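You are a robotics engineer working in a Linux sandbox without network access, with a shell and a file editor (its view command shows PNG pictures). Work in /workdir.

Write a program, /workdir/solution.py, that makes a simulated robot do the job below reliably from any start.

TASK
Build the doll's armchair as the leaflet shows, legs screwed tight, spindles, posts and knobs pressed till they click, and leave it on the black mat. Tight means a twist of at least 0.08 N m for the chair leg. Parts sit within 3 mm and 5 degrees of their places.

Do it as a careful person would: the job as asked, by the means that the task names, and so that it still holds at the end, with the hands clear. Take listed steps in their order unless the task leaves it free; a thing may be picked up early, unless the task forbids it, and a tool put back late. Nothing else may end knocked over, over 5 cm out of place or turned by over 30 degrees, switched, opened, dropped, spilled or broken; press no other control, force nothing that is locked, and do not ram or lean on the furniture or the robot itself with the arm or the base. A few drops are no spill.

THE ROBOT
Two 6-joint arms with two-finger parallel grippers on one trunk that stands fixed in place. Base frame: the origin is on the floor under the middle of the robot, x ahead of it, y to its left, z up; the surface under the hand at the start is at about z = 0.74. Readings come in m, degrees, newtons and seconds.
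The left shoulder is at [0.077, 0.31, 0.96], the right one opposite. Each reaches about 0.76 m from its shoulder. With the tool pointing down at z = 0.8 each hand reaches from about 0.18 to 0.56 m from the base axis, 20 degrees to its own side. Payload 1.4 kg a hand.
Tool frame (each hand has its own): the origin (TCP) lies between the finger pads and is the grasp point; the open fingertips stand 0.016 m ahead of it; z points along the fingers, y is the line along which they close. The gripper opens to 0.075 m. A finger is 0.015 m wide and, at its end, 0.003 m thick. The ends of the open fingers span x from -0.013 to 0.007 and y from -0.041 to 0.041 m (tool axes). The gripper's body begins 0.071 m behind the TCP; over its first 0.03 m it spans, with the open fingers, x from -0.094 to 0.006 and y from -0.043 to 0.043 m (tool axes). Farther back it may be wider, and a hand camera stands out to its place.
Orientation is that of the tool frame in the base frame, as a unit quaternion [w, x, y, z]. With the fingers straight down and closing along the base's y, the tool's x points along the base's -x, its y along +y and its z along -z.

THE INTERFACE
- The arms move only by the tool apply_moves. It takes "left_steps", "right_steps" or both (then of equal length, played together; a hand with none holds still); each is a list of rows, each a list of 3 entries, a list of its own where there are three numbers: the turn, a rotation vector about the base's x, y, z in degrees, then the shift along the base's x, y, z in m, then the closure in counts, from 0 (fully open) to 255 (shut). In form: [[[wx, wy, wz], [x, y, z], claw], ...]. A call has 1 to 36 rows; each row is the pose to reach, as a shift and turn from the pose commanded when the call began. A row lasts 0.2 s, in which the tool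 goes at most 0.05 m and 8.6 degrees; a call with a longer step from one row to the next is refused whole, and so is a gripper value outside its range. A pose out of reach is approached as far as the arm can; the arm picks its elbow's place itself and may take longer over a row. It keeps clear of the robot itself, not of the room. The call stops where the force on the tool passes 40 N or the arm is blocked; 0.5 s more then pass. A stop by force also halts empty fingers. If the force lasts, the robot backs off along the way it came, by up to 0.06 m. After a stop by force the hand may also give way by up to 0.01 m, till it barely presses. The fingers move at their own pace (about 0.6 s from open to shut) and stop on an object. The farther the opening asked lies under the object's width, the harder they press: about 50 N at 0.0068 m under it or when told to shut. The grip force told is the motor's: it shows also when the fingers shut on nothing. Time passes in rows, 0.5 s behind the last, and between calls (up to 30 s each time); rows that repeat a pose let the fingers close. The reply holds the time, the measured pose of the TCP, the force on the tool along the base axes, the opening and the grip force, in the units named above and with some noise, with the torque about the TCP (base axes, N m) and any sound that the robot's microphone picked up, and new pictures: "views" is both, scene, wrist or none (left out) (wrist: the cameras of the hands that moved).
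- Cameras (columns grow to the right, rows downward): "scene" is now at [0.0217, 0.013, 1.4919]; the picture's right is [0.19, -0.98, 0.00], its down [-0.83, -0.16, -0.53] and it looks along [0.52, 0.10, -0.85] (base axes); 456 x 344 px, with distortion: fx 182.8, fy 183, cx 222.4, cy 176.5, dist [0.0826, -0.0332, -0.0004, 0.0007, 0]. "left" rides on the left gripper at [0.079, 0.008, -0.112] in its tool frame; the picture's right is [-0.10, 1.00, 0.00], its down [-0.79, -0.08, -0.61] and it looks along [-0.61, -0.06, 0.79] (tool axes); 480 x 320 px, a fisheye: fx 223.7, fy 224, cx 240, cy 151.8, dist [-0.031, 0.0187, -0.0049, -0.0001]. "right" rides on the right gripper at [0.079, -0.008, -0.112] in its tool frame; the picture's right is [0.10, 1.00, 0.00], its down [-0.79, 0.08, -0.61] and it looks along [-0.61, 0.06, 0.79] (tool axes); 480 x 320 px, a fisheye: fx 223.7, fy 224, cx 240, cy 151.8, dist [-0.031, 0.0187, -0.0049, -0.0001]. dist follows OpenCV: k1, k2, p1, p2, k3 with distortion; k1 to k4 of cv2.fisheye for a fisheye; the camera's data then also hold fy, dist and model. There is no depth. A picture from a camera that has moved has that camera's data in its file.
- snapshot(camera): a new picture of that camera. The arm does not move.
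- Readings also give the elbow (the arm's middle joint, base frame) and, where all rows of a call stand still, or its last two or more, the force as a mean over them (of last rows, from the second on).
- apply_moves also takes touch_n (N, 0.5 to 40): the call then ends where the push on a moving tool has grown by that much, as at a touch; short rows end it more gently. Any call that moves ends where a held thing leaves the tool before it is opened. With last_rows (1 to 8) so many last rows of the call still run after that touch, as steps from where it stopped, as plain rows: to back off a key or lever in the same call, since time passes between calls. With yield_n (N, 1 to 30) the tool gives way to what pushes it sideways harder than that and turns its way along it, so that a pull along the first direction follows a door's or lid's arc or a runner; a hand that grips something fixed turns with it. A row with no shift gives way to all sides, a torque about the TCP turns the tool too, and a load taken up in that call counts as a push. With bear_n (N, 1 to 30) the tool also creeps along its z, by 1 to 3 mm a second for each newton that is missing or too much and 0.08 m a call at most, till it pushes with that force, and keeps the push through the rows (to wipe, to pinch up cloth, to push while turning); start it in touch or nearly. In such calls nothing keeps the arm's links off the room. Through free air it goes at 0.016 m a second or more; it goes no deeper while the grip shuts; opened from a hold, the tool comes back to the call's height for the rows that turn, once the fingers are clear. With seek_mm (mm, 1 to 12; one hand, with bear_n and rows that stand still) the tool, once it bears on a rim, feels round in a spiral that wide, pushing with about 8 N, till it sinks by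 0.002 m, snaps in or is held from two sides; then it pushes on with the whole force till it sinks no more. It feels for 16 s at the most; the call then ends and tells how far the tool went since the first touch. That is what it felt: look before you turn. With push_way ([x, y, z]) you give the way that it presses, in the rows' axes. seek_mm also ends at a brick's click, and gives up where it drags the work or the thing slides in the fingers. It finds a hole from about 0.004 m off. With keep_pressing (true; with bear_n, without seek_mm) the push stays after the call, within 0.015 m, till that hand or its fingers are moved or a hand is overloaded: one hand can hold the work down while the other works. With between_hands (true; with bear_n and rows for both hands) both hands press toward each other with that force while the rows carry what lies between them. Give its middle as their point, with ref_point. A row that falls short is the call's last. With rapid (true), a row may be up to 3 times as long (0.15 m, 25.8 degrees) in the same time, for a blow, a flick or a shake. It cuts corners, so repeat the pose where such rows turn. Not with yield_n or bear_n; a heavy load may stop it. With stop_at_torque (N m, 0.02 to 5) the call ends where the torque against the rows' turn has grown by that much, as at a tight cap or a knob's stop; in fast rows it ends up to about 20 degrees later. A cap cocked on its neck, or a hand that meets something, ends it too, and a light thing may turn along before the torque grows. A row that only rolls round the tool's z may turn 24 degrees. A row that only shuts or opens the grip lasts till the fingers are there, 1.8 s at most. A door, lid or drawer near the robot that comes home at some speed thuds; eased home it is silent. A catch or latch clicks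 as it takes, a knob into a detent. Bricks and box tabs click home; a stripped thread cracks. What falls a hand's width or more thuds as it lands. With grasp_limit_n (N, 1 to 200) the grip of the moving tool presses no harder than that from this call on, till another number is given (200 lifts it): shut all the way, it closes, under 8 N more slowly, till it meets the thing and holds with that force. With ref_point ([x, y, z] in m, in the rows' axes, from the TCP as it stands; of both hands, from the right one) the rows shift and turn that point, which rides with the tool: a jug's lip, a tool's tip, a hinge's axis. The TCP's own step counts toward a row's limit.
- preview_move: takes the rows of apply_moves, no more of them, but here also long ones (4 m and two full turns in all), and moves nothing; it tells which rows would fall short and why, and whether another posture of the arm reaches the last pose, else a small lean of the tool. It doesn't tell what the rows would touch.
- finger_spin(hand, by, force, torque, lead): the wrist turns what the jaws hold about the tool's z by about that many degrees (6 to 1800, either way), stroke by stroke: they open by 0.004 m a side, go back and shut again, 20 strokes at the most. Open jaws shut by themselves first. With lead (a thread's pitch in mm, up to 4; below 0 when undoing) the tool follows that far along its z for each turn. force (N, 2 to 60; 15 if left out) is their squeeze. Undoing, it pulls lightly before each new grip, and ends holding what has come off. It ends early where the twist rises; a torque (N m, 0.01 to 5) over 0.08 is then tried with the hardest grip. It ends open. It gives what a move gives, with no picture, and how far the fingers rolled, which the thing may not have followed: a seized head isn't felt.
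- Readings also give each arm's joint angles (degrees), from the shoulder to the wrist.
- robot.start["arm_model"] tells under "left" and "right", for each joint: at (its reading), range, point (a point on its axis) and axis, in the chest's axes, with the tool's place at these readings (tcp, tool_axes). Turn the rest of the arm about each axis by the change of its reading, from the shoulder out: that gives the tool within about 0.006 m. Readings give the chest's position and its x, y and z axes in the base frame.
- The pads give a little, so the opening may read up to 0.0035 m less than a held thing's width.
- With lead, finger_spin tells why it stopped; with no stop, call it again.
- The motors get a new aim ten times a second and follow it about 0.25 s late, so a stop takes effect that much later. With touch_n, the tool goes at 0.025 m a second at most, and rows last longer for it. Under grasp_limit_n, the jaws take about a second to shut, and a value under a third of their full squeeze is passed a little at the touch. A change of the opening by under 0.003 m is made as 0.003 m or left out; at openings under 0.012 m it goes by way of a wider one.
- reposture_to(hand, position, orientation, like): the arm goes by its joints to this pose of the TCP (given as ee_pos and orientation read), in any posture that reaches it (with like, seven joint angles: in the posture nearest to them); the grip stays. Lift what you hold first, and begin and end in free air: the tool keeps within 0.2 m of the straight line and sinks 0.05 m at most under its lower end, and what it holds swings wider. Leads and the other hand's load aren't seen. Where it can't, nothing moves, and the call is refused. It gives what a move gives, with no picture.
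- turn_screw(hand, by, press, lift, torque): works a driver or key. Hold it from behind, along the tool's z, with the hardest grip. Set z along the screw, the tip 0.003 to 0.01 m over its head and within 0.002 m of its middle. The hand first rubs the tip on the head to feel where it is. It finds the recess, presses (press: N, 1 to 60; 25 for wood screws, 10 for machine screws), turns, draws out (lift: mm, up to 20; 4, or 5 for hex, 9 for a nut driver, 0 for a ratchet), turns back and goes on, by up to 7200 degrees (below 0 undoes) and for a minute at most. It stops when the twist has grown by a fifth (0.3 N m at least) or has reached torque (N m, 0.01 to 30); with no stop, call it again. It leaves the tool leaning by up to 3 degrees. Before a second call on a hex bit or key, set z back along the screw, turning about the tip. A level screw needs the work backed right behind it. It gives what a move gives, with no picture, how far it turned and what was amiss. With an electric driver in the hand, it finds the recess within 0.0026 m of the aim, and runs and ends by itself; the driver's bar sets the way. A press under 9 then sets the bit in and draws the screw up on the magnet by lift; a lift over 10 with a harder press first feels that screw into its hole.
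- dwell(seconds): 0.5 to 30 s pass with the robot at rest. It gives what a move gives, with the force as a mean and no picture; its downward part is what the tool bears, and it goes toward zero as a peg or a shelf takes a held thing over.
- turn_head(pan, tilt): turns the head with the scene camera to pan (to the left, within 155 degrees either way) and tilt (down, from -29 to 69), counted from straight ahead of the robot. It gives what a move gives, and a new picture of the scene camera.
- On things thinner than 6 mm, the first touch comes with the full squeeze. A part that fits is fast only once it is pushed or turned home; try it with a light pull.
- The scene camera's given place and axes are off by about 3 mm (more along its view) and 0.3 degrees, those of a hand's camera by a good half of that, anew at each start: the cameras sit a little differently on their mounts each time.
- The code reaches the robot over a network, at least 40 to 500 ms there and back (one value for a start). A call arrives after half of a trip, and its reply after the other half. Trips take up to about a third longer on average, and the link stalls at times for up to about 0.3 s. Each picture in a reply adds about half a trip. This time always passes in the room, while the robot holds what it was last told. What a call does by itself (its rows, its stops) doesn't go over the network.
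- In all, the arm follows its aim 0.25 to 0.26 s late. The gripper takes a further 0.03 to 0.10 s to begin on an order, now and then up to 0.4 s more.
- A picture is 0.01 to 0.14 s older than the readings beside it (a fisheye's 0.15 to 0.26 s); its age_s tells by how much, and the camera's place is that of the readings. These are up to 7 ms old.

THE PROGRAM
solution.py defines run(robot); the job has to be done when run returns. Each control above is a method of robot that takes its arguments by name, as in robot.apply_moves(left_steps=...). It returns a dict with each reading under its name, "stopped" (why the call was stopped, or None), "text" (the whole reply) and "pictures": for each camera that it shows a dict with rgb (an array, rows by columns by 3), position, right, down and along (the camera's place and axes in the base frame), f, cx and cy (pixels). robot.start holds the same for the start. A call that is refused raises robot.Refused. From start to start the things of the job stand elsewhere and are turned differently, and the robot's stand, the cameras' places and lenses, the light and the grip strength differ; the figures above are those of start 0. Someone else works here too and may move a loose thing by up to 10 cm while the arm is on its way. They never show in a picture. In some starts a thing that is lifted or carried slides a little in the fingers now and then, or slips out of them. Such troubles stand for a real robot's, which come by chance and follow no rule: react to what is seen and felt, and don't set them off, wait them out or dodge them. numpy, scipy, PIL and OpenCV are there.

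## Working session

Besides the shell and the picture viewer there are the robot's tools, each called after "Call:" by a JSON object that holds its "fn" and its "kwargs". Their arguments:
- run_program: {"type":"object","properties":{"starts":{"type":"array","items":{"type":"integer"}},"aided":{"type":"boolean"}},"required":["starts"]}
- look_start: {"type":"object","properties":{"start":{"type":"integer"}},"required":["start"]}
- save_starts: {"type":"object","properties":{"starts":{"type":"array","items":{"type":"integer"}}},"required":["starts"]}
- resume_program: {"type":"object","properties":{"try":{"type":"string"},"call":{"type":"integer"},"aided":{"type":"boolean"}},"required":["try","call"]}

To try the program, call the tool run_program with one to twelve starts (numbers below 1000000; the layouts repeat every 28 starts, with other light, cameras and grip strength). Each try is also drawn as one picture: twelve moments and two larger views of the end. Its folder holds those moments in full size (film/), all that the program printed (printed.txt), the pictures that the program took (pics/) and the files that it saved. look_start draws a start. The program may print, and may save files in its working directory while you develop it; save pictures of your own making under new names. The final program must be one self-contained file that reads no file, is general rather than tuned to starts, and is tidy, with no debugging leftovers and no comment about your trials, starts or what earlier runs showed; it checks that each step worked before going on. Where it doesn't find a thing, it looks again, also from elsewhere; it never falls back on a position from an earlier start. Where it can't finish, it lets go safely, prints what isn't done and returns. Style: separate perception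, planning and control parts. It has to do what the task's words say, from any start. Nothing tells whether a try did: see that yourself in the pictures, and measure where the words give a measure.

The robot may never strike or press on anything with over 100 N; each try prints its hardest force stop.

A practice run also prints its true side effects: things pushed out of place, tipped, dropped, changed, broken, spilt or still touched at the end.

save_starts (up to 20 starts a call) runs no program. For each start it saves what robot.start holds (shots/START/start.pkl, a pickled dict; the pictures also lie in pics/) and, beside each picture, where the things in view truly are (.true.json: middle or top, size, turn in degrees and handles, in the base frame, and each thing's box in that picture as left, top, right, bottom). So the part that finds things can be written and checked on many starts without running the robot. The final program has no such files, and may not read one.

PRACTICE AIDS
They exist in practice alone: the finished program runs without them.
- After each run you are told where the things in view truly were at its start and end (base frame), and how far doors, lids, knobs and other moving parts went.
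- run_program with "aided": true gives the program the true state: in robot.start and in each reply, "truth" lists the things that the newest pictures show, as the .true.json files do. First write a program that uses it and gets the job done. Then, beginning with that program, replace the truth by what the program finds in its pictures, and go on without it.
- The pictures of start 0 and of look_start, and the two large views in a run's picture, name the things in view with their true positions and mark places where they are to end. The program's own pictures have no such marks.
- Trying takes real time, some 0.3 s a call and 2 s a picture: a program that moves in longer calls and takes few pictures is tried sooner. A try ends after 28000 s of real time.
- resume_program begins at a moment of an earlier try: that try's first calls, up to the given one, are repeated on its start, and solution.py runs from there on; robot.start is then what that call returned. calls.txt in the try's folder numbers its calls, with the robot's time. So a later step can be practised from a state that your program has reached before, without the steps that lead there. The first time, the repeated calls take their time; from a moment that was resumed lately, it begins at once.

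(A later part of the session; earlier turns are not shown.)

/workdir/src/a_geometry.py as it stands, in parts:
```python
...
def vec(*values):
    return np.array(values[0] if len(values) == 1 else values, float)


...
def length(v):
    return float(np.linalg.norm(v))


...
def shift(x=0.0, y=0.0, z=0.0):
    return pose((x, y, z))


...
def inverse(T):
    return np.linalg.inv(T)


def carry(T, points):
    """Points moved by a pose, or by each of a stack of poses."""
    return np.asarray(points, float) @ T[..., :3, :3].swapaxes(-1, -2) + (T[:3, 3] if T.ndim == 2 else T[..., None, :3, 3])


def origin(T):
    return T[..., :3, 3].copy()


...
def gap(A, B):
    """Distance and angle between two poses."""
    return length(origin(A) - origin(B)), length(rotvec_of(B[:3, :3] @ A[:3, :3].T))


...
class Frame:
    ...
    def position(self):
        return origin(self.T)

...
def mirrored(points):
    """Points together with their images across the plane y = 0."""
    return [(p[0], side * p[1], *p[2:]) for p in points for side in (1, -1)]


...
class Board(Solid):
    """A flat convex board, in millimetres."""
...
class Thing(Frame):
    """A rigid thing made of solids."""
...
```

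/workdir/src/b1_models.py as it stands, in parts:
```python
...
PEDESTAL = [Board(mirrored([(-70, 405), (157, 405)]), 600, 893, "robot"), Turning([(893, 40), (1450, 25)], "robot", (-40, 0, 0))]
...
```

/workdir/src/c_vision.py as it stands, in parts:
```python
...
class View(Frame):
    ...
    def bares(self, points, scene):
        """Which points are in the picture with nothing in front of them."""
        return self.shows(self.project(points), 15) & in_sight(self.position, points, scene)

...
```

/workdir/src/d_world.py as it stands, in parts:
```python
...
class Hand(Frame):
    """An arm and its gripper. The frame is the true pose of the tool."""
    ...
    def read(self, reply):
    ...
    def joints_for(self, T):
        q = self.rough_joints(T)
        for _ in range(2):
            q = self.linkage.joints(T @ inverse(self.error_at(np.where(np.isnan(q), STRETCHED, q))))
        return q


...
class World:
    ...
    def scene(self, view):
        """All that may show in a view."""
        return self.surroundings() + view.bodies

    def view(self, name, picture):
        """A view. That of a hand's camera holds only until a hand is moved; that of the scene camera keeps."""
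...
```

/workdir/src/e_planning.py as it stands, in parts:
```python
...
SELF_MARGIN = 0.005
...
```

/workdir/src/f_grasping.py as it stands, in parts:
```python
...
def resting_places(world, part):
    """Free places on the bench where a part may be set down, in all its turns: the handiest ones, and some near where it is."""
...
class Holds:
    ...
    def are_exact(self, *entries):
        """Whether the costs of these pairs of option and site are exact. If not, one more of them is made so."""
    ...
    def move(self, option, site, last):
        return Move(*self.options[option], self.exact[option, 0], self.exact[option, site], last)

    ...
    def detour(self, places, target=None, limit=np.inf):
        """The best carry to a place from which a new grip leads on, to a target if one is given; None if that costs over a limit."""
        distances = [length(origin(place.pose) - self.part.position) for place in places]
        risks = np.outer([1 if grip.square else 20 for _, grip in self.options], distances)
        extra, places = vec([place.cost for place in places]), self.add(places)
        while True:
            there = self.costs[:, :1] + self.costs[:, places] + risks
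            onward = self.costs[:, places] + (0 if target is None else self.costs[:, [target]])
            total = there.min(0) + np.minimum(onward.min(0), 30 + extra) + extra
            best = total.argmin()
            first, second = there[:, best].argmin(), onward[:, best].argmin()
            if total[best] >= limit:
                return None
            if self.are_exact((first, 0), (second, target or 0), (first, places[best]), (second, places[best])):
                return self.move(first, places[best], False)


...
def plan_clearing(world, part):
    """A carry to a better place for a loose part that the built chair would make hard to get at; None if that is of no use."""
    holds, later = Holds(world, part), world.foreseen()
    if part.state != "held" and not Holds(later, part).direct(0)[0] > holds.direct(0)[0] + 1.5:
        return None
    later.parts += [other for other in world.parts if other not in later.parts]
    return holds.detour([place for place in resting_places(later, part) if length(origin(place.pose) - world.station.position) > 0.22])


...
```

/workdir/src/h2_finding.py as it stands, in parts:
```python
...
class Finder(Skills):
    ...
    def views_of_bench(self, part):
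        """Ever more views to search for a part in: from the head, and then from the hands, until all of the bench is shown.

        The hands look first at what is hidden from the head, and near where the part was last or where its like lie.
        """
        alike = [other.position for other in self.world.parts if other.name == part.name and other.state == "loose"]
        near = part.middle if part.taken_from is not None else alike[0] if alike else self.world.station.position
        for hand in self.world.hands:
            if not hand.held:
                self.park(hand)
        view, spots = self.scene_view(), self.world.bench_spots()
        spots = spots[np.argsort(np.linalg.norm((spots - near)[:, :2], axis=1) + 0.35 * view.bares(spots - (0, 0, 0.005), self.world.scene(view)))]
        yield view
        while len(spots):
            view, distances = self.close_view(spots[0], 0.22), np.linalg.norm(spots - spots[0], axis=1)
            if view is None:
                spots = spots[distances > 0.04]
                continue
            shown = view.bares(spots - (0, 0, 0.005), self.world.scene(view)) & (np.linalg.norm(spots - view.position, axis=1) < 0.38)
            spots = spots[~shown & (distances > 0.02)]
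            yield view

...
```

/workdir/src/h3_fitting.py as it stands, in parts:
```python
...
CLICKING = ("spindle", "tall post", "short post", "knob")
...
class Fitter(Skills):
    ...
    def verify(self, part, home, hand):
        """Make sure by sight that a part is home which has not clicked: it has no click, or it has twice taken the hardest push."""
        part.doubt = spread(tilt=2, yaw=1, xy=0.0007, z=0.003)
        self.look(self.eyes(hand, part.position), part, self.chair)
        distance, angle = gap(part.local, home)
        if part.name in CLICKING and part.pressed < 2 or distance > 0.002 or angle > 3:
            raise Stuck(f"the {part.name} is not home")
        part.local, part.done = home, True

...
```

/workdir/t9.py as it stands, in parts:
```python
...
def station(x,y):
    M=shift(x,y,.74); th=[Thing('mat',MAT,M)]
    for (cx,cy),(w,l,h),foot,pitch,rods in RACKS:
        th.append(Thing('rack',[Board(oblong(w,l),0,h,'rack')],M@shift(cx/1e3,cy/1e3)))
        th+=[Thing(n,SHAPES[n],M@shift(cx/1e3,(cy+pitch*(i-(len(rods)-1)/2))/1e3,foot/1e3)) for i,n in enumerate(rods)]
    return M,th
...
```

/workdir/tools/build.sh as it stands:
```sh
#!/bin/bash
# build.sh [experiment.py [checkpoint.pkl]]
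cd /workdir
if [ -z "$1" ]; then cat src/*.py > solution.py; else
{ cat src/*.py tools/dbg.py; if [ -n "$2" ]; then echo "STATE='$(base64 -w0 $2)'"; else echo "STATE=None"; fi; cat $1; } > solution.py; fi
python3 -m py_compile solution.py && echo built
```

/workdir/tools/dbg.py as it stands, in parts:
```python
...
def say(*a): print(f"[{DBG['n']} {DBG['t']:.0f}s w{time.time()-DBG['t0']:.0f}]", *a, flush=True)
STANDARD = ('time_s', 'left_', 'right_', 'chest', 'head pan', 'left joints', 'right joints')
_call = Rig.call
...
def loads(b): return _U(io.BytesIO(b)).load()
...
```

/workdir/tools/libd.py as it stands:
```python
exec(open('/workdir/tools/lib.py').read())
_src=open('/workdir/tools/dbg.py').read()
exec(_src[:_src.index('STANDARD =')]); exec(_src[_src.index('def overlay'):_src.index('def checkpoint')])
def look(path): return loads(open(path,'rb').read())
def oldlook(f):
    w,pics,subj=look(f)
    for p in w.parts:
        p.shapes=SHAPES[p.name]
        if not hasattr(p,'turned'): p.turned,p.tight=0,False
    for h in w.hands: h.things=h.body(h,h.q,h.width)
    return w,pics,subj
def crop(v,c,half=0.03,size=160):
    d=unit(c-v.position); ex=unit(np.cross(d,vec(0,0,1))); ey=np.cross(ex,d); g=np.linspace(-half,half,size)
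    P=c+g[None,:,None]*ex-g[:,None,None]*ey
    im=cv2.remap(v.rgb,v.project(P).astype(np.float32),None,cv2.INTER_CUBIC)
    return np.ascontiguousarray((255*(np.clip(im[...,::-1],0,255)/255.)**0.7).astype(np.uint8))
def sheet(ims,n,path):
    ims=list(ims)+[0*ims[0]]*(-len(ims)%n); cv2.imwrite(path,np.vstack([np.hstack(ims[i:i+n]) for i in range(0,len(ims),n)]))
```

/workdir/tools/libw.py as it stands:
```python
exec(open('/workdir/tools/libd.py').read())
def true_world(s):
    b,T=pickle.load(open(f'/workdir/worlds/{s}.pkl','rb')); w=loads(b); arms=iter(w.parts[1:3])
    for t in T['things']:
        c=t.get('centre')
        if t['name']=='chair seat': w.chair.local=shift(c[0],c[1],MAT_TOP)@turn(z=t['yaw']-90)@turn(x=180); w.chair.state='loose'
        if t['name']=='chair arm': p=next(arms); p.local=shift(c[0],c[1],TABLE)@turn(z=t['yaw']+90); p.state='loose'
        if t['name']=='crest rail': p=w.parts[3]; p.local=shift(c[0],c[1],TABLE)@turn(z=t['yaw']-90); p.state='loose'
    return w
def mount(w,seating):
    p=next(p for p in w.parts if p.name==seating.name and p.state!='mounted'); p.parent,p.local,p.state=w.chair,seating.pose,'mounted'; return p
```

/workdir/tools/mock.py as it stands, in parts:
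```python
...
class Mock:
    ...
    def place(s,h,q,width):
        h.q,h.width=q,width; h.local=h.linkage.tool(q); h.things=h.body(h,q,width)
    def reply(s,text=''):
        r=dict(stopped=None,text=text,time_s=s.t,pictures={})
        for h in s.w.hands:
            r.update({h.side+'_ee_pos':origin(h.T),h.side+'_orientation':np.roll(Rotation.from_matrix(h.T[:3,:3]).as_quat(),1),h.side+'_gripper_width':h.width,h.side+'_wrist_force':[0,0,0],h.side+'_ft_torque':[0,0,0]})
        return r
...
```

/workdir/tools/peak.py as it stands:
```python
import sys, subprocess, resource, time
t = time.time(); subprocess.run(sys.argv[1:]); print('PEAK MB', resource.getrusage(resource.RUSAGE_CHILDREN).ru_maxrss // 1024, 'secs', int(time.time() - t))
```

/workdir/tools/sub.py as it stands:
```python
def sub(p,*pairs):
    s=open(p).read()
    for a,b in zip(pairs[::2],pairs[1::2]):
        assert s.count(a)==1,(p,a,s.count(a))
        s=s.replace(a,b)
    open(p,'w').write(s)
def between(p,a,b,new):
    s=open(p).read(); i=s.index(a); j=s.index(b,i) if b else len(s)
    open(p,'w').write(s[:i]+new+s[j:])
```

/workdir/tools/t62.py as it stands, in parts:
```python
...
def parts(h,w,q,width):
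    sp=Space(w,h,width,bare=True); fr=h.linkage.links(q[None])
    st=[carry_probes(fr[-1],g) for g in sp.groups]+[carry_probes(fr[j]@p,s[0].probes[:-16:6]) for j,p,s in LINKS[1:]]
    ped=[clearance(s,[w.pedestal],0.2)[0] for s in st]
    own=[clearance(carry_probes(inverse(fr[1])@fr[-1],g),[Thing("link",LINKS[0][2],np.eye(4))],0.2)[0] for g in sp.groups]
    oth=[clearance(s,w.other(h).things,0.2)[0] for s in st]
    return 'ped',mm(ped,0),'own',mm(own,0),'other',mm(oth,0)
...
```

```bash
cd /workdir; export OMP_NUM_THREADS=1; cat > /tmp/e4.py <<'EOF'
exec(open('/workdir/tools/sub.py').read())
sub('src/f_grasping.py',
'''            if self.are_exact((first, 0), (second, target or 0), (first, places[best]), (second, places[best])):
''', '''            if self.are_exact((first, 0), *[(second, target)] * (target is not None), (first, places[best]), (second, places[best])):
''',
'''    return holds.detour([place for place in resting_places(later, part) if length(origin(place.pose) - world.station.position) > 0.22])
''', '''    move = holds.detour([place for place in resting_places(later, part) if length(origin(place.pose) - world.station.position) > 0.22])
    return move if move and (part.state == "held" or length(origin(move.target.pose) - part.position) > 0.03) else None
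''')
sub('src/h3_fitting.py',
'''        distance, angle = gap(part.local, home)
        if part.name in CLICKING and part.pressed < 2 or distance > 0.002 or angle > 3:
''', '''        *aside, height = origin(inverse(home) @ part.local)
        if part.name in CLICKING and part.pressed < 2 or math.hypot(*aside, max(height, 0)) > 0.002 or gap(part.local, home)[1] > 3:
''')
EOF
python3 /tmp/e4.py; bash tools/build.sh exp.py; cat > tools/t97.py <<'EOF'
exec(open('/workdir/tools/libd.py').read())
n, job = loads(open(sorted(glob.glob(f'runs/{sys.argv[1]}/ck/*.pkl'))[0],'rb').read())
w = job.world
for part in w.parts[1:]:
    if part.state == 'loose':
        t = time.time(); m = plan_clearing(w, part); print(part.name, part.position.round(3), m and (m.hand.side, m.grip.square, origin(m.target.pose).round(3)), '%.1f s' % (time.time()-t), flush=True)
w, pics, subj = loads(open(f'runs/{sys.argv[1]}/look/{sys.argv[2]}.pkl','rb').read())
part = [p for p in w.parts if p.state == 'held'][0]
m = plan_clearing(w, part); print(m.hand.side, m.grip.square, origin(m.target.pose), m.hand.joints_for(m.target.pose @ inverse(part.local)), gap(m.grip.pose, inverse(part.local)))
EOF
python3 tools/t97.py 022_start130 0060;  python3 tools/t97.py 022_start132 0050; ls runs/022_start132/look | head -40 | tr '\n' ' '
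```

```text
built
arm [0.261 0.2   0.74 ] None 3.3 s
arm [0.343 0.389 0.74 ] None 1.6 s
crest [ 0.225 -0.049  0.74 ] None 6.4 s
knob [0.19  0.083 0.749] ('left', False, array([0.366, 0.255, 0.749])) 17.5 s
knob [0.214 0.404 0.749] None 4.3 s
left False [0.366  0.2554 0.7493] [-32.2432  44.7007 110.5043  40.8013  26.0117  61.0016] (0.0, 0.0)
arm [0.377 0.302 0.74 ] None 2.0 s
arm [0.283 0.191 0.74 ] None 3.1 s
crest [ 0.319 -0.368  0.74 ] None 2.1 s
knob [0.337 0.401 0.749] None 1.1 s
knob [0.488 0.278 0.749] None 4.8 s
0004.pkl 0010.jpg 0010.pkl 0012.jpg 0012.pkl 0019.jpg 0019.pkl 0021.jpg 0021.pkl 0023.jpg 0023.pkl 0026.jpg 0026.pkl 0030.jpg 0030.pkl 0030_arm.jpg 0030_crest.jpg 0032.jpg 0032.pkl 0032_arm.jpg 0034.jpg 0034.pkl 0034_arm.jpg 0036.jpg 0036.pkl 0036_knob.jpg 0038.jpg 0038.pkl 0038_knob.jpg 0040.jpg 0040.pkl 0040_knob.jpg 0043.jpg 0043.pkl 0045.jpg 0045.pkl 0051.jpg 0051.pkl 0057.jpg 0057.pkl Traceback (most recent call last):
  File "/workdir/tools/t97.py", line 7, in <module>
    w, pics, subj = loads(open(f'runs/{sys.argv[1]}/look/{sys.argv[2]}.pkl','rb').read())
                          ~~~~^^^^^^^^^^^^^^^^^^^^^^^^^^^^^^^^^^^^^^^^^^^^^^^^^^^
FileNotFoundError: [Errno 2] No such file or directory: 'runs/022_start132/look/0050.pkl'
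```

```bash
cd /workdir; export OMP_NUM_THREADS=1; cat > /tmp/e5.py <<'EOF'
exec(open('/workdir/tools/sub.py').read())
sub('src/f_grasping.py',
'''    return move if move and (part.state == "held" or length(origin(move.target.pose) - part.position) > 0.03) else None
''', '''    ends = np.outer((-0.05, 0.05), part.lengthwise)
    return move if move and np.abs(carry(move.target.pose, ends) - carry(part.T, ends)).max() > 0.015 else None
''')
EOF
python3 /tmp/e5.py; bash tools/build.sh exp.py; cat src/c_vision.py; sed -n '1,/^class Hand/p' src/d_world.py
```

```text
built


# ======================================================================================
# Perception: cameras, and fitting the outlines of known things to pictures.
# ======================================================================================

PIXEL_ORIGIN = -0.5
EDGE_NOISE = 1.0


class View(Frame):
    """A picture and the pose of the camera that took it."""

    def __init__(self, picture, local=None, doubt=None, parent=None):
        super().__init__(self.reported(picture) if local is None else local, doubt, parent)
        self.focal = vec(picture["f"], picture.get("fy", picture["f"]))
        self.middle = vec(picture["cx"], picture["cy"])
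        self.dist = vec(picture["dist"])
        self.fisheye = picture["model"] == "fisheye"
        self.rgb = np.asarray(picture["rgb"], np.float32)
        self.size = vec(self.rgb.shape[1], self.rgb.shape[0])
        self.smooth = cv2.GaussianBlur(self.rgb, (0, 0), 0.6)

    @staticmethod
    def reported(picture):
        u, _, vt = np.linalg.svd(np.stack([picture[k] for k in ("right", "down", "along")], 1))
        return pose(picture["position"], u @ vt)

    def _bend(self, r):
        k = self.dist
        r = np.minimum(r, 1.7)
        if self.fisheye:
            return 1 + r ** 2 * (k[0] + r ** 2 * (k[1] + r ** 2 * (k[2] + r ** 2 * k[3])))
        return 1 + r ** 2 * (k[0] + r ** 2 * (k[1] + r ** 2 * k[4]))

    def _skew(self, m):
        if self.fisheye:
            return 0.0
        x, y, (p1, p2) = m[..., 0], m[..., 1], self.dist[2:4]
        return np.stack([2 * p1 * x * y + p2 * (3 * x * x + y * y), p1 * (x * x + 3 * y * y) + 2 * p2 * x * y], -1)

    def project(self, points):
        local = carry(inverse(self.T), points)
        off = np.hypot(local[..., 0], local[..., 1]) + 1e-12
        r = np.arctan2(off, local[..., 2])
        if not self.fisheye:
            r = np.tan(np.minimum(r, 1.3))
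        m = local[..., :2] * (r / off)[..., None]
        return (m * self._bend(r)[..., None] + self._skew(m)) * self.focal + self.middle + PIXEL_ORIGIN

    def rays(self, pixels):
        bent = (np.asarray(pixels, float) - self.middle - PIXEL_ORIGIN) / self.focal
        m = bent
        for _ in range(6):
            m = (bent - self._skew(m)) / self._bend(np.linalg.norm(m, axis=-1))[..., None]
        r = np.linalg.norm(m, axis=-1, keepdims=True) + 1e-12
        angle = r if self.fisheye else np.arctan(r)
        return np.concatenate([m / r * np.sin(angle), np.cos(angle)], -1) @ self.T[:3, :3].T

    def on_level(self, pixels, z):
        rays = self.rays(pixels)
        return self.position + rays * ((z - self.position[2]) / rays[..., 2:])

    def shows(self, pixels, margin=3):
        inside = ((pixels > margin) & (pixels < self.size - 1 - margin)).all(-1)
        if self.fisheye:
            inside &= np.linalg.norm(pixels - self.size / 2, axis=-1) < 0.49 * self.size[0] - margin
        return inside

    def bares(self, points, scene):
        """Which points are in the picture with nothing in front of them."""
        return self.shows(self.project(points), 15) & in_sight(self.position, points, scene)

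    def colours(self, pixels):
        pixels = np.asarray(pixels, np.float32)
        grid = pixels.reshape(len(pixels), -1, 2)
        found = cv2.remap(self.smooth, grid, None, cv2.INTER_CUBIC, borderMode=cv2.BORDER_REPLICATE)
        return found.reshape(pixels.shape[:-1] + (3,))


def tint(rgb):
    """Log colour ratios and log brightness. Their differences do not depend on exposure or colour cast."""
    log = np.log(np.maximum(rgb, 0) + 6.0)
    return np.stack([log[..., 0] - log[..., 1], log[..., 1] - log[..., 2], log.mean(-1) / 4], -1)


def cast(eye, rays, things):
    """For each ray, the range and the tint of the first thing that it meets."""
    ranges, tints = np.full(len(rays), np.inf), np.full((len(rays), 3), np.nan)
    for thing in things:
        back = inverse(thing.T)
        local_eye, local_rays = carry(back, eye), rays @ back[:3, :3].T
        for shape in thing.shapes:
            to_centre = shape.centre - local_eye
            near = np.flatnonzero(to_centre @ to_centre - np.maximum(local_rays @ to_centre, 0) ** 2 < shape.radius ** 2)
            if len(near):
                met = shape.range_along(local_eye, local_rays[near])
                first = met < ranges[near]
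                ranges[near[first]] = met[first]
                tints[near[first]] = TINTS.get(shape.material, np.nan)
    return ranges, tints


def in_sight(eye, points, things):
    """Which points an eye sees past some things."""
    return cast(eye, unit(points - eye), things)[0] > np.linalg.norm(points - eye, axis=1)


class Outline:
    """Points on the outlines that some things should show in a view, and the edges found across them."""

    STEP = 0.5

    def __init__(self, view, things, scene, pitch=4.0):
        self.view, self.things = view, things
        points, tangents, owners, creased = [np.zeros((0, 3))], [np.zeros((0, 3))], [np.zeros(0, int)], [np.zeros(0, bool)]
        for index, thing in enumerate(things):
            T = thing.T
            eye = carry(inverse(T), view.position)
            for shape in thing.shapes:
                for p, t in shape.outline(eye, pitch / view.focal[0]):
                    points.append(carry(T, p))
                    tangents.append(t @ T[:3, :3].T)
                    owners.append(np.full(len(p), index))
                    creased.append(np.full(len(p), isinstance(shape, Board)))
        on = view.shows(view.project(np.concatenate(points)))
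        points, tangents, owners, creased = (np.concatenate(values)[on] for values in (points, tangents, owners, creased))
        pixels = view.project(points)
        along = unit(view.project(points + 1e-4 * tangents) - pixels)
        normals = along[:, ::-1] * (1, -1)
        depth = np.linalg.norm(points - view.position, axis=1)
        sides = [cast(view.position, view.rays(pixels + side * normals), scene) for side in (-2.0, 2.0)]
        slack = 0.004 + 0.03 * depth
        near, far = np.minimum(sides[0][0], sides[1][0]), np.maximum(sides[0][0], sides[1][0])
        contrast = (sides[1][1] - sides[0][1])[:, :2]
        seam = ~creased & (far < depth + slack) & (contrast == 0).all(1)
        on = (near > depth - 3 * slack) & (far > depth - slack) & ~seam
        self.points, self.owners, self.pixels = points[on], owners[on], pixels[on]
        self.along, self.normals = along[on], normals[on]
        self.contrast = contrast[on]

    def jacobian(self, frames):
        """How far each point moves across its edge, in pixels, for a twist of each frame."""
        moved = [self.view.project(self.points + 1e-5 * axis) - self.pixels for axis in np.eye(3)]
        gradient = np.stack([(m * self.normals).sum(1) for m in moved], 1) / 1e-5
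        blocks = []
        for frame in frames:
            T = frame.T
            moves = vec([frame in thing.lineage() for thing in self.things])[self.owners] - (frame in self.view.lineage())
            block = np.c_[np.cross(self.points - origin(T), gradient) @ T[:3, :3], gradient @ T[:3, :3]]
            blocks.append(block * moves[:, None])
        return blocks

    def edges(self, reach):
        """For offsets across each point: how well an edge there suits it, and that edge's exact offset."""
        offsets = np.arange(-reach - 2, reach + 2 + self.STEP, self.STEP)
        if not len(self.pixels):
            return np.zeros((0, len(offsets) - 8)), np.zeros((0, len(offsets) - 8))
        line = self.pixels[:, None] + offsets[:, None] * self.normals[:, None]
        strips = [self.view.colours(line + k * self.along[:, None]) for k in (-1.2, 0, 1.2)]
        profile = np.mean(strips, 0)
        brightness = (profile[:, 8:] + profile[:, :-8]).mean(-1) / 2
        slope = np.linalg.norm(profile[:, 2:] - profile[:, :-2], axis=-1)
        before, here, after = slope[:, 2:-4], slope[:, 3:-3], slope[:, 4:-2]
        peak = (here > before) & (here >= after)
        exact = offsets[4:-4] + self.STEP * np.where(peak, (after - before) / (2 * (2 * here - before - after) + 1e-6), 0)
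        askew = np.linalg.norm(strips[2] - strips[0], axis=-1)[:, 4:-4] / 2.4
        strength = np.maximum(here - 0.7 * askew - 1.5, 0) / (2.5 + 0.04 * brightness)
        hue = tint(profile)[..., :2]
        misfit = np.linalg.norm(hue[:, 8:] - hue[:, :-8] - self.contrast[:, None], axis=-1)
        allowed = 0.1 + 0.4 * np.linalg.norm(self.contrast, axis=-1, keepdims=True) + 0.1 * ~self.contrast.any(-1, keepdims=True)
        suits = np.nan_to_num(0.1 + 0.9 * np.exp(-0.5 * (misfit / allowed) ** 2), nan=0.6)
        return peak * self.view.shows(line[:, 4:-4], 1) * suits * strength ** 2 / (1 + strength ** 2), exact

    def support(self, thing=None):
        """The share of a thing's outline that the picture bears out, and the number of points judged."""
        on = np.ones(len(self.points), bool) if thing is None else self.owners == self.things.index(thing)
        if not on.any():
            return 0.0, 0
        merit, exact = self.edges(2)
        return float(np.minimum(2 * merit * (np.abs(exact) < 1.0), 1).max(1)[on].mean()), int(on.sum())


def share_found(outlines, things):
    """The share of these things' outlines that some pictures bear out."""
    shares, counts = vec([outline.support(thing) for outline in outlines for thing in things]).T
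    return shares @ counts / (counts.sum() + 2)


def best_offsets(J, mean, merit, exact, reach, trials):
    """The unknowns x, with prior N(mean, I), for which the offsets J x meet the most edges."""
    rows = np.arange(len(J))
    starts = [np.zeros(len(mean))]
    width = 1.5
    if trials:
        width = max(1.5, reach / 7)
        field = gaussian_filter1d(maximum_filter1d(merit, int(2 * width) | 1, axis=1), 2 * width, axis=1)
        guesses = mean + np.random.default_rng(0).standard_normal((trials, len(mean))) * 1.2
        some = rows[::1 + len(rows) // 500]
        cells = np.clip((guesses @ J[some].T + reach) / Outline.STEP + 0.5, 0, field.shape[1] - 1).astype(int)
        starts += list(guesses[np.argsort(-field[some, cells].sum(1))[:7]])
    order = np.argsort(-merit, axis=1)[:, :6]
    merit, exact = merit[rows[:, None], order], exact[rows[:, None], order]
    results = []
    for x in starts:
        for sigma in np.geomspace(width * 1.3, 0.55, 9 if trials else 5):
            weight = merit * np.exp(-0.5 * ((exact - (J @ x)[:, None]) / sigma) ** 2)
            score = np.log1p(weight.sum(1) / 0.15).sum()
            weight /= weight.sum(1, keepdims=True) + 0.15
            noise = max(EDGE_NOISE, sigma) ** 2
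            information = J.T @ (J * weight.sum(1)[:, None]) / noise
            x = np.linalg.solve(information + np.eye(len(x)), J.T @ (weight * exact).sum(1) / noise + mean)
        results.append((0.3 * score - 0.5 * length(x - mean) ** 2, x, information))
    return max(results, key=lambda result: result[0])[1:]


def fit(frames, sightings, rounds=3):
    """Adjust uncertain frames so that outlines meet edges. A sighting is (view, things to match, things that hide)."""
    priors = [frame.local for frame in frames]
    roots = [frame.doubt for frame in frames]
    state = np.zeros(6 * len(frames))
    for attempt in range(rounds):
        outlines = [Outline(*sighting) for sighting in sightings]
        J = np.vstack([np.hstack([block @ root for block, root in zip(outline.jacobian(frames), roots)])
                       for outline in outlines])
        if not len(J):
            return outlines
        wide = float(np.clip(3 * np.percentile(np.linalg.norm(J, axis=1), 80), 4, 30))
        reach = int(wide if attempt == 0 else 4 if attempt == rounds - 1 else max(4, wide / 3))
        merit, exact = map(np.vstack, zip(*[outline.edges(reach) for outline in outlines]))
        step, information = best_offsets(J, -state, merit, exact, reach, 1500 if attempt == 0 and reach > 4 else 0)
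        state += step
        for i, frame in enumerate(frames):
            frame.local = priors[i] @ pose_of(roots[i] @ state[6 * i:6 * i + 6])
    covariance = np.linalg.inv(information + np.eye(len(state)))
    for i, frame in enumerate(frames):
        frame.doubt = roots[i] @ np.linalg.cholesky(covariance[6 * i:6 * i + 6, 6 * i:6 * i + 6])
    return [Outline(*sighting) for sighting in sightings]


class Evidence:
    """Where a view shows a shape's material, unexplained by the known scene: +1 there, -1 where not, 0 where it cannot tell."""

    def __init__(self, view, scene, shape, highest):
        self.view, self.stride = view, 2 if view.fisheye else 1
        pixels = np.stack(np.meshgrid(*[np.arange(0, size, self.stride) for size in view.size]), -1)
        ranges, expected = np.full(pixels.shape[:2], np.inf), np.full(pixels.shape[:2] + (3,), np.nan)
        rays, on = view.rays(pixels), view.shows(pixels)
        on &= rays[..., 2] < -0.1
        ranges[on], expected[on] = cast(view.position, rays[on], scene)
        seen = tint(view.smooth[::self.stride, ::self.stride])
        known = np.isfinite(expected[..., 0])
        seen -= np.median((seen - expected)[known], 0) if known.any() else 0
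        expected, near = np.nan_to_num(expected), np.ones((3, 3), np.uint8)
        expected = np.clip(seen, cv2.erode(expected, near), cv2.dilate(expected, near))
        pixels_across = np.median(np.ptp(shape.probes[:, :3], axis=0)) * view.focal[0] / ranges
        towards = (TINTS[shape.material] - expected) * np.clip(pixels_across / 6.5, 0.55, 1)[..., None]
        apart = np.linalg.norm(towards, axis=-1)
        share = ((seen - expected) * towards).sum(-1) / (apart ** 2 + 1e-6)
        astray = np.linalg.norm(seen - expected - np.clip(share, 0, 1.5)[..., None] * towards, axis=-1)
        heights = view.position[2] + np.where(known, ranges, 0) * rays[..., 2]
        unsure = (cv2.dilate(1 - known.astype(np.uint8), near, iterations=2) > 0) | (apart < 0.11) | (heights > highest)
        self.map = np.clip(5 * (share - 0.45), -1, 1) * np.clip(2 - astray / 0.11, 0, 1) * ~unsure
        self.pixels = pixels[self.map > 0.3]

    def at(self, points):
        cells = np.round(self.view.project(points) / self.stride).astype(int)
        inside = ((cells >= 0) & (cells < self.map.shape[::-1])).all(-1)
        cells = np.clip(cells, 0, np.array(self.map.shape[::-1]) - 1)
        return self.map[cells[..., 1], cells[..., 0]] * inside

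    def filling(self, points, poses):
        """For each pose of some points, about 1 if the material shows at all of them."""
        inner = self.at(carry(poses, points[::1 + len(points) // 60]))
        return 1.3 * inner.sum(1) / (np.abs(inner).sum(1) + 0.3 * inner.shape[1])

    def likeness(self, shape, poses):
        """For each pose of a shape, about 1 if the material fills it and not the bench around it."""
        around = carry(poses, halo(shape))
        aside = np.abs(around[..., 2] - carry(poses, shape.centre[None])[..., 2]) < 0.008
        spilling = np.maximum(self.at(around) * aside, 0).sum(1) / (aside.sum(1) + 1)
        return self.filling(shape.probes[:, :3] * 0.92 + 0.08 * shape.centre, poses) - spilling


def halo(shape, distance=0.009):
    """Points all round a shape, at some distance from it."""
    balls = shape.probes[::1 + len(shape.probes) // 40]
    ways = unit(vec([way for way in itertools.product((-1, 0, 1), repeat=3) if np.count_nonzero(way) in (1, 2)]))
    points = (balls[:, None, :3] + (balls[:, None, 3:] + distance) * ways).reshape(-1, 3)
    points = points[shape.clearance(points) > 0.8 * distance]
    return points[::1 + len(points) // 150]


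def find_mat(view):
    """Roughly where the mat's middle is: a square that is not green, amid green, between the racks."""
    step = 0.004
    xs, ys = np.arange(0.05, 0.85, step), np.arange(-0.7, 0.7, step)
    ground = np.stack([*np.meshgrid(xs, ys, indexing="ij"), np.full((len(xs), len(ys)), TABLE)], -1)
    seen = tint(view.colours(view.project(ground)))
    green = seen[..., 0] < np.percentile(seen[30:140, 75:275, 0], 25) + 0.11
    x, y = np.meshgrid(np.arange(-45, 46) * step, np.arange(-100, 101) * step, indexing="ij")
    off = np.maximum(np.abs(x), np.abs(y))
    pattern = 1.0 * (off < MAT_SIDE / 2 + 0.03) - 2.0 * (off < MAT_SIDE / 2)
    for middle, size, *_ in RACKS:
        pattern -= (np.abs(x - middle[0] / 1000) < size[0] / 2000) & (np.abs(y - middle[1] / 1000) < size[1] / 2000)
    score = cv2.filter2D(2.0 * green - 1, -1, pattern, borderType=cv2.BORDER_CONSTANT)
    score[(xs < 0.25) | (xs > 0.6)] = score[:, np.abs(ys) > 0.3] = -np.inf
    return ground[np.unravel_index(score.argmax(), score.shape)]


# ======================================================================================
# Perception: what the program believes about its hands, the workplace and the parts.
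# ======================================================================================

BACKLASH = vec(0.13, 0.06, 0.06, 0.1, 0.1, 0.08)
USUAL_POSTURE = vec(0, 30, 90, 30, 0, 0)
STRETCHED = vec(0, 70, 20, 50, 0, 0)
FOUND = 0.45


def widen(doubt, more):
    return np.linalg.cholesky(doubt @ doubt.T + more @ more.T + 1e-14 * np.eye(6))


class Misreading:
    """A Kalman filter for how far a hand truly is from where its motors read it, as a twist in the tool's axes."""

    LOCAL = spread(tilt=0.25, yaw=0.25, xy=0.0012, z=0.0012)
    TOOL = spread(tilt=2.5, yaw=2.5, xy=0.002, z=0.002)
    BASE = spread(tilt=0.3, yaw=0.4, xy=0.003, z=0.002)
    RANGE = 25.0

    def __init__(self, linkage):
        self.linkage, self.last = linkage, USUAL_POSTURE
        self.mean = np.zeros(self.features(self.last).shape[1])
        self.covariance = np.eye(len(self.mean))

    def features(self, q):
        """How the twist depends on the unknowns, at some joint angles or at each of a stack."""
        T, J, angle = self.linkage.tool(q), self.linkage.jacobian(q), np.radians(q)
        of_base, to_tool, of_tool = (np.tile(np.eye(6), q.shape[:-1] + (1, 1)) for _ in range(3))
        of_base[..., 3:, :3] = np.cross((origin(T) - self.linkage.foot)[..., None, :], np.eye(3))
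        to_tool[..., :3, :3] = to_tool[..., 3:, 3:] = T[..., :3, :3].swapaxes(-1, -2)
        per_degree = np.radians(to_tool @ J)
        waves = [0.6 + 0 * q, 0.6 * np.sin(angle), 0.6 * np.cos(angle), 0.25 * np.sin(2 * angle), 0.25 * np.cos(2 * angle),
                 1.2 * J[..., 5, :]]
        return np.concatenate([of_tool @ self.LOCAL, of_tool @ self.TOOL, to_tool @ of_base @ self.BASE]
                              + [per_degree * wave[..., None, :] for wave in waves], -1)

    def _kept(self, q):
        """How much of each unknown carries over from the last posture to these joint angles."""
        kept = np.ones(q.shape[:-1] + self.mean.shape)
        kept[..., :6] = 0.97 * np.exp(-np.linalg.norm(q - self.last, axis=-1, keepdims=True) / self.RANGE)
        return kept

    def _moved_to(self, q):
        kept = self._kept(q)
        return kept * self.mean, np.outer(kept, kept) * self.covariance + np.diag(1 - kept ** 2)

    def twist(self, q):
        return (self.features(q) @ (self._kept(q) * self.mean)[..., None])[..., 0]

    def doubt(self, q):
        H = self.features(q)
        return np.linalg.cholesky(H @ self._moved_to(q)[1] @ H.T)

    def learn(self, q, twist, doubt):
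        """Take over what a picture made of the expected twist."""
        H, (mean, covariance) = self.features(q), self._moved_to(q)
        before = H @ covariance @ H.T
        gain = covariance @ H.T @ np.linalg.inv(before)
        self.mean = mean + gain @ (twist - H @ mean)
        self.covariance = covariance - gain @ (before - doubt @ doubt.T) @ gain.T
        self.last = q


class Hand(Frame):
```

```bash
cd /workdir; export OMP_NUM_THREADS=1; cat tools/build.sh; python3 - <<'EOF'
s = open('/workdir/src/a_geometry.py').read()
if not s.startswith('"""'):
    s = '''"""Builds the doll's armchair with two arms, guided by the cameras.

The file has five parts, each using only those before it:
  geometry and models  shapes of the kit, the workplace and the robot; the arms' kinematics
  perception           fits those shapes to pictures, and learns how far off the hands' readings are
  planning             grips, places for new grips, viewpoints, free routes, and ways to turn the chair over
  control              drives the soft joints; takes, fits, presses and screws parts; searches for what has gone astray
  the job              the leaflet's steps in their order, each checked and, after trouble, tried again
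"""

''' + s
    open('/workdir/src/a_geometry.py', 'w').write(s)
EOF
bash tools/build.sh; wc solution.py; awk 'length > 140' solution.py | wc -l; awk '{print length}' solution.py | sort -n | tail -3; python3 -m pyflakes solution.py 2>&1 | head; python3 - <<'EOF'
import ast, re, collections
src = open('/workdir/solution.py').read(); t = ast.parse(src)
words = collections.Counter(re.findall(r'[A-Za-z_][A-Za-z_0-9]*', src))
for n in ast.walk(t):
    if isinstance(n, (ast.FunctionDef, ast.ClassDef)) and words[n.name] < 2: print('unused def', n.name)
    if isinstance(n, ast.Assign):
        for g in n.targets:
            for m in ast.walk(g):
                if isinstance(m, ast.Name) and words[m.id] < 2: print('unused name', m.id)
                if isinstance(m, ast.Attribute) and words[m.attr] < 2: print('unused attr', m.attr)
    if isinstance(n, ast.FunctionDef):
        used = {m.id for m in ast.walk(n) if isinstance(m, ast.Name) and isinstance(m.ctx, ast.Load)}
        for a in n.args.args:
            if a.arg not in used and a.arg != 'self': print('unused arg', n.name, a.arg)
        for m in ast.walk(n):
            if isinstance(m, ast.Name) and isinstance(m.ctx, ast.Store) and m.id not in used and m.id != '_': print('unused local', n.name, m.id)
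for a in re.findall(r'self\.(\w+)(?=[^\n]*=)', src):
    if words[a] < 2: print('attr', a)
print([k for k in ('force', 'torque', 'reading') if len(re.findall(r'\.' + k + r'\b', src)) < 2])
EOF
grep -n "print(\|open(" solution.py
```

```text
#!/bin/bash
# build.sh [experiment.py [checkpoint.pkl]]
cd /workdir
if [ -z "$1" ]; then cat src/*.py > solution.py; else
{ cat src/*.py tools/dbg.py; if [ -n "$2" ]; then echo "STATE='$(base64 -w0 $2)'"; else echo "STATE=None"; fi; cat $1; } > solution.py; fi
python3 -m py_compile solution.py && echo built
built
  2957  18003 151798 solution.py
4
142
147
147
python3.13: No module named pyflakes
['force', 'torque']
2794:                print("Trouble:", error)
2953:        print("Giving up:", trouble)
2957:    print("Not done: " + ", ".join(undone) if undone else "The chair is built and stands on the mat.")
```

```bash
cd /workdir; awk 'length > 140 {print FILENAME": "FNR": "$0}' src/*.py; grep -n "\.force\b\|\.torque\b" src/*.py exp.py tools/dbg.py tools/mock.py | cut -c1-140; grep -n "\.reading\b" src/*.py | wc -l; grep -n "^import\|^from" src/*.py; for m in contextlib copy itertools math re cached_property NamedTuple cv2 gaussian_filter1d maximum_filter1d dijkstra ConvexHull Rotation; do echo -n "$m:$(grep -c "\b$m\b" solution.py) "; done
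```

```text
src/b1_models.py: 108: BEYOND_BENCH = [Board(mirrored([(-225, 495), (480, 495)]), -2, -0.4, "border"), Board(mirrored([(-270, 540), (480, 540)]), -2, -0.6, "bench")]
src/e_planning.py: 52:         self.obstacles += [Thing("neighbours", NEIGHBOURS, np.eye(4), parent=world.station), Thing("pedestal", PEDESTAL, shift(SELF_MARGIN))]
src/f_grasping.py: 152:     tools = np.array([tool_pose(point, bearing, lean) @ turn(x=aslant) @ shift(-0.002) for point in points for bearing, lean, aslant in attitudes])
src/h2_finding.py: 107:         spots = spots[np.argsort(np.linalg.norm((spots - near)[:, :2], axis=1) + 0.35 * view.bares(spots - (0, 0, 0.005), self.world.scene(view)))]
src/d_world.py:87:        self.force = vec(reply.get(self.side + "_mean force", reply[self.side + "_wrist_force"]))
src/d_world.py:88:        self.torque = vec(reply[self.side + "_ft_torque"])
exp.py:13:    return f"{part.name} pins {mm(carry(R, part.pins)).tolist()} tilt {rotvec_of(R[:3,:3]).round(1)} F {part.parent.force.round(1)
tools/dbg.py:58:    say(h.side, origin(h.T).round(4), 'q', h.q.round(0), 'lag', (s.aim - h.q - s.load(h.q)).round(1), 'F', h.force.round(1),
4
src/a_geometry.py:11:import contextlib
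src/a_geometry.py:12:import copy
src/a_geometry.py:13:import itertools
src/a_geometry.py:14:import math
src/a_geometry.py:15:import re
src/a_geometry.py:16:from functools import cached_property
src/a_geometry.py:17:from typing import NamedTuple
src/a_geometry.py:19:import cv2
src/a_geometry.py:20:import numpy as np
src/a_geometry.py:21:from scipy.ndimage import gaussian_filter1d, maximum_filter1d
src/a_geometry.py:22:from scipy.sparse.csgraph import dijkstra
src/a_geometry.py:23:from scipy.spatial import ConvexHull
src/a_geometry.py:24:from scipy.spatial.transform import Rotation
contextlib:6 copy:5 itertools:14 math:16 re:2 cached_property:3 NamedTuple:6 cv2:7 gaussian_filter1d:2 maximum_filter1d:2 dijkstra:2 ConvexHull:3 Rotation:4 
```

```bash
cd /workdir; export OMP_NUM_THREADS=1; cat > /tmp/e6.py <<'EOF'
exec(open('/workdir/tools/sub.py').read())
sub('src/b1_models.py', '''-2, -0.4, "border"), Board(mirrored([(-270, 540), (480, 540)]), -2, -0.6, "bench")]''',
 '''-2, -0.4, "border"),
                Board(mirrored([(-270, 540), (480, 540)]), -2, -0.6, "bench")]''')
sub('src/e_planning.py', '''parent=world.station), Thing("pedestal", PEDESTAL, shift(SELF_MARGIN))]''',
 '''parent=world.station),
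                           Thing("pedestal", PEDESTAL, shift(SELF_MARGIN))]''')
sub('src/f_grasping.py', '''@ shift(-0.002) for point in points for bearing, lean, aslant in attitudes])''',
 '''@ shift(-0.002)
                      for point in points for bearing, lean, aslant in attitudes])''')
sub('src/h2_finding.py', '''        spots = spots[np.argsort(np.linalg.norm((spots - near)[:, :2], axis=1) + 0.35 * view.bares(spots - (0, 0, 0.005), self.world.scene(view)))]
''', '''        shown = view.bares(spots - (0, 0, 0.005), self.world.scene(view))
        spots = spots[np.argsort(np.linalg.norm((spots - near)[:, :2], axis=1) + 0.35 * shown)]
''')
sub('src/d_world.py', '''        self.force = vec(reply.get(self.side + "_mean force", reply[self.side + "_wrist_force"]))
        self.torque = vec(reply[self.side + "_ft_torque"])
''', '')
sub('tools/dbg.py', '''STANDARD = (''', '''_read = Hand.read
def read(self, reply):
    _read(self, reply)
    self.force = vec(reply.get(self.side + "_mean force", reply[self.side + "_wrist_force"])); self.torque = vec(reply[self.side + "_ft_torque"])
Hand.read = read
STANDARD = (''')
EOF
python3 /tmp/e6.py; bash tools/build.sh; (python3 tools/peak.py python3 tools/mock.py 18 fast exp vision > /tmp/m1.txt 2>&1 &) ; python3 tools/peak.py python3 tools/mock.py 20 fast slip@5 > /tmp/m2.txt 2>&1; tail -5 /tmp/m2.txt | cut -c1-200;  python3 tools/peak.py python3 tools/mock.py 16 fast slide@5 move@9 > /tmp/m2.txt 2>&1; tail -5 /tmp/m2.txt | cut -c1-200; sleep 45; grep -a TROUBLE /tmp/m1.txt | cut -c1-200; tail -4 /tmp/m1.txt | cut -c1-200
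```

```text
built
MOCK: slip seat
Trouble: the seat is not where it should be
The chair is built and stands on the mat.
start 20: robot 1132s calls 524 pics 162 cpu 121 takes 21 true mounted 16 yaw -30 [-0.011  0.   ]
PEAK MB 168 secs 122
MOCK: slide seat
The chair is built and stands on the mat.
start 16: robot 1193s calls 544 pics 165 cpu 161 takes 22 true mounted 16 yaw -30 [-0.011  0.   ]
PEAK MB 147 secs 162

[0 0s w0] ## END cpu 1
start 18: robot 0s calls 0 pics 0 cpu 1 takes 0 true mounted 0 yaw 1 [ 0.014 -0.009]
PEAK MB 93 secs 0
```

```bash
cd /workdir; cat /tmp/m1.txt | cut -c1-200 | head -40; grep -n "exp\|read" tools/mock.py | head -20
```

```text
[0 0s w0] ## FAILED Traceback (most recent call last):
  File "<string>", line 47, in run
  File "/workdir/src/d_world.py", line 160, in __init__
    self.hands = [Hand(side, reply) for side in ("left", "right")]
                  ~~~~^^^^^^^^^^^^^
  File "/workdir/src/d_world.py", line 77, in __init__
    self.read(reply)
    ~~~~~~~~~^^^^^^^
  File "<string>", line 11, in read
  File "<string>", line 11, in read
  File "<string>", line 11, in read
  [Previous line repeated 993 more times]
RecursionError: maximum recursion depth exceeded

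[0 0s w0] ## FAILED Traceback (most recent call last):
  File "<string>", line 53, in run
AttributeError: 'NoneType' object has no attribute 'clear_away'

[0 0s w0] ## END cpu 1
start 18: robot 0s calls 0 pics 0 cpu 1 takes 0 true mounted 0 yaw 1 [ 0.014 -0.009]
PEAK MB 93 secs 0
2:exec(open('/workdir/tools/libw.py').read())
112:            g=4*ti[...,2]-(ti[...,0]-ti[...,1])/3; rgb=np.exp(np.stack([g+ti[...,0],g,g-ti[...,1]],-1))
163:    if 'trace' in sys.argv: trace(Job,'mount','get_ready'); trace(Fitter,'carry_by_leg','stand_up','put_down'); trace(Finder,'search'); trace(Job,'stand_chair','clear_ground')
168:    if 'exp' in sys.argv:
169:        os.makedirs('/tmp/expdir',exist_ok=True); os.chdir('/tmp/expdir'); exec(open('/workdir/tools/dbg.py').read()); STATE=None; exec(open('/workdir/exp.py').read())
```

```bash
cd /workdir; export OMP_NUM_THREADS=1; python3 - <<'EOF'
exec(open('/workdir/tools/sub.py').read())
sub('tools/dbg.py', '''_read = Hand.read
def read(self, reply):
    _read(self, reply)
''', '''def read_forces(self, reply, plain=Hand.read):
    plain(self, reply)
''', 'Hand.read = read\n', 'Hand.read = read_forces\n')
EOF
(python3 tools/peak.py python3 tools/mock.py 18 fast exp vision > /tmp/m1.txt 2>&1 &) ; python3 tools/peak.py python3 tools/mock.py 21 fast vision slip@14 > /tmp/m2.txt 2>&1; tail -5 /tmp/m2.txt | cut -c1-200; sleep 30; grep -a TROUBLE /tmp/m1.txt | cut -c1-200; tail -4 /tmp/m1.txt | cut -c1-200
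```

```text
Trouble: no way to bring the crest to its place
Giving up: no way to bring the crest to its place
Not done: 1 x crest, 2 x knob
start 21: robot 1186s calls 553 pics 170 cpu 276 takes 20 true mounted 13 yaw -30 [-0.011  0.   ]
PEAK MB 237 secs 279
[79 163s w65] ## TROUBLE need at least one array to concatenate vstack < fit < match < match < track < track < screw < mount < persist
[101 202s w69] ## TROUBLE need at least one array to concatenate vstack < fit < match < match < track < track < screw < mount < persist
[125 253s w75] ## TROUBLE need at least one array to concatenate vstack < fit < match < match < track < track < screw < mount < persist
[147 296s w80] ## TROUBLE need at least one array to concatenate vstack < fit < match < match < track < track < screw < mount < persist
[541 1220s w263] ## undone []
[541 1220s w263] ## END cpu 257
start 18: robot 1220s calls 541 pics 166 cpu 257 takes 21 true mounted 16 yaw 0 [-0.022  0.011]
PEAK MB 255 secs 263
```

```bash
cd /workdir; cat /tmp/m2.txt | cut -c1-200; sed -n '1,200p' tools/mock.py | grep -n -i "slip" | cut -c1-260
```

```text
Trouble: need at least one array to concatenate
Trouble: need at least one array to concatenate
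Trouble: need at least one array to concatenate
Trouble: need at least one array to concatenate
MOCK: slip short post
Trouble: the short post is not where it should be
Trouble: the crest is not where it should be
Trouble: no way to bring the crest to its place
Trouble: no way to bring the crest to its place
Trouble: no way to bring the crest to its place
Trouble: no way to bring the crest to its place
Trouble: no way to bring the crest to its place
Giving up: no way to bring the crest to its place
Not done: 1 x crest, 2 x knob
start 21: robot 1186s calls 553 pics 170 cpu 276 takes 20 true mounted 13 yaw -30 [-0.011  0.   ]
PEAK MB 237 secs 279
88:                if f=='slip' and s.carried[h]==3:
89:                    p=h.held; s.drop(h); s.place(h,h.q,0.0); stopped='slipped'; print('MOCK: slip',p.name)
```

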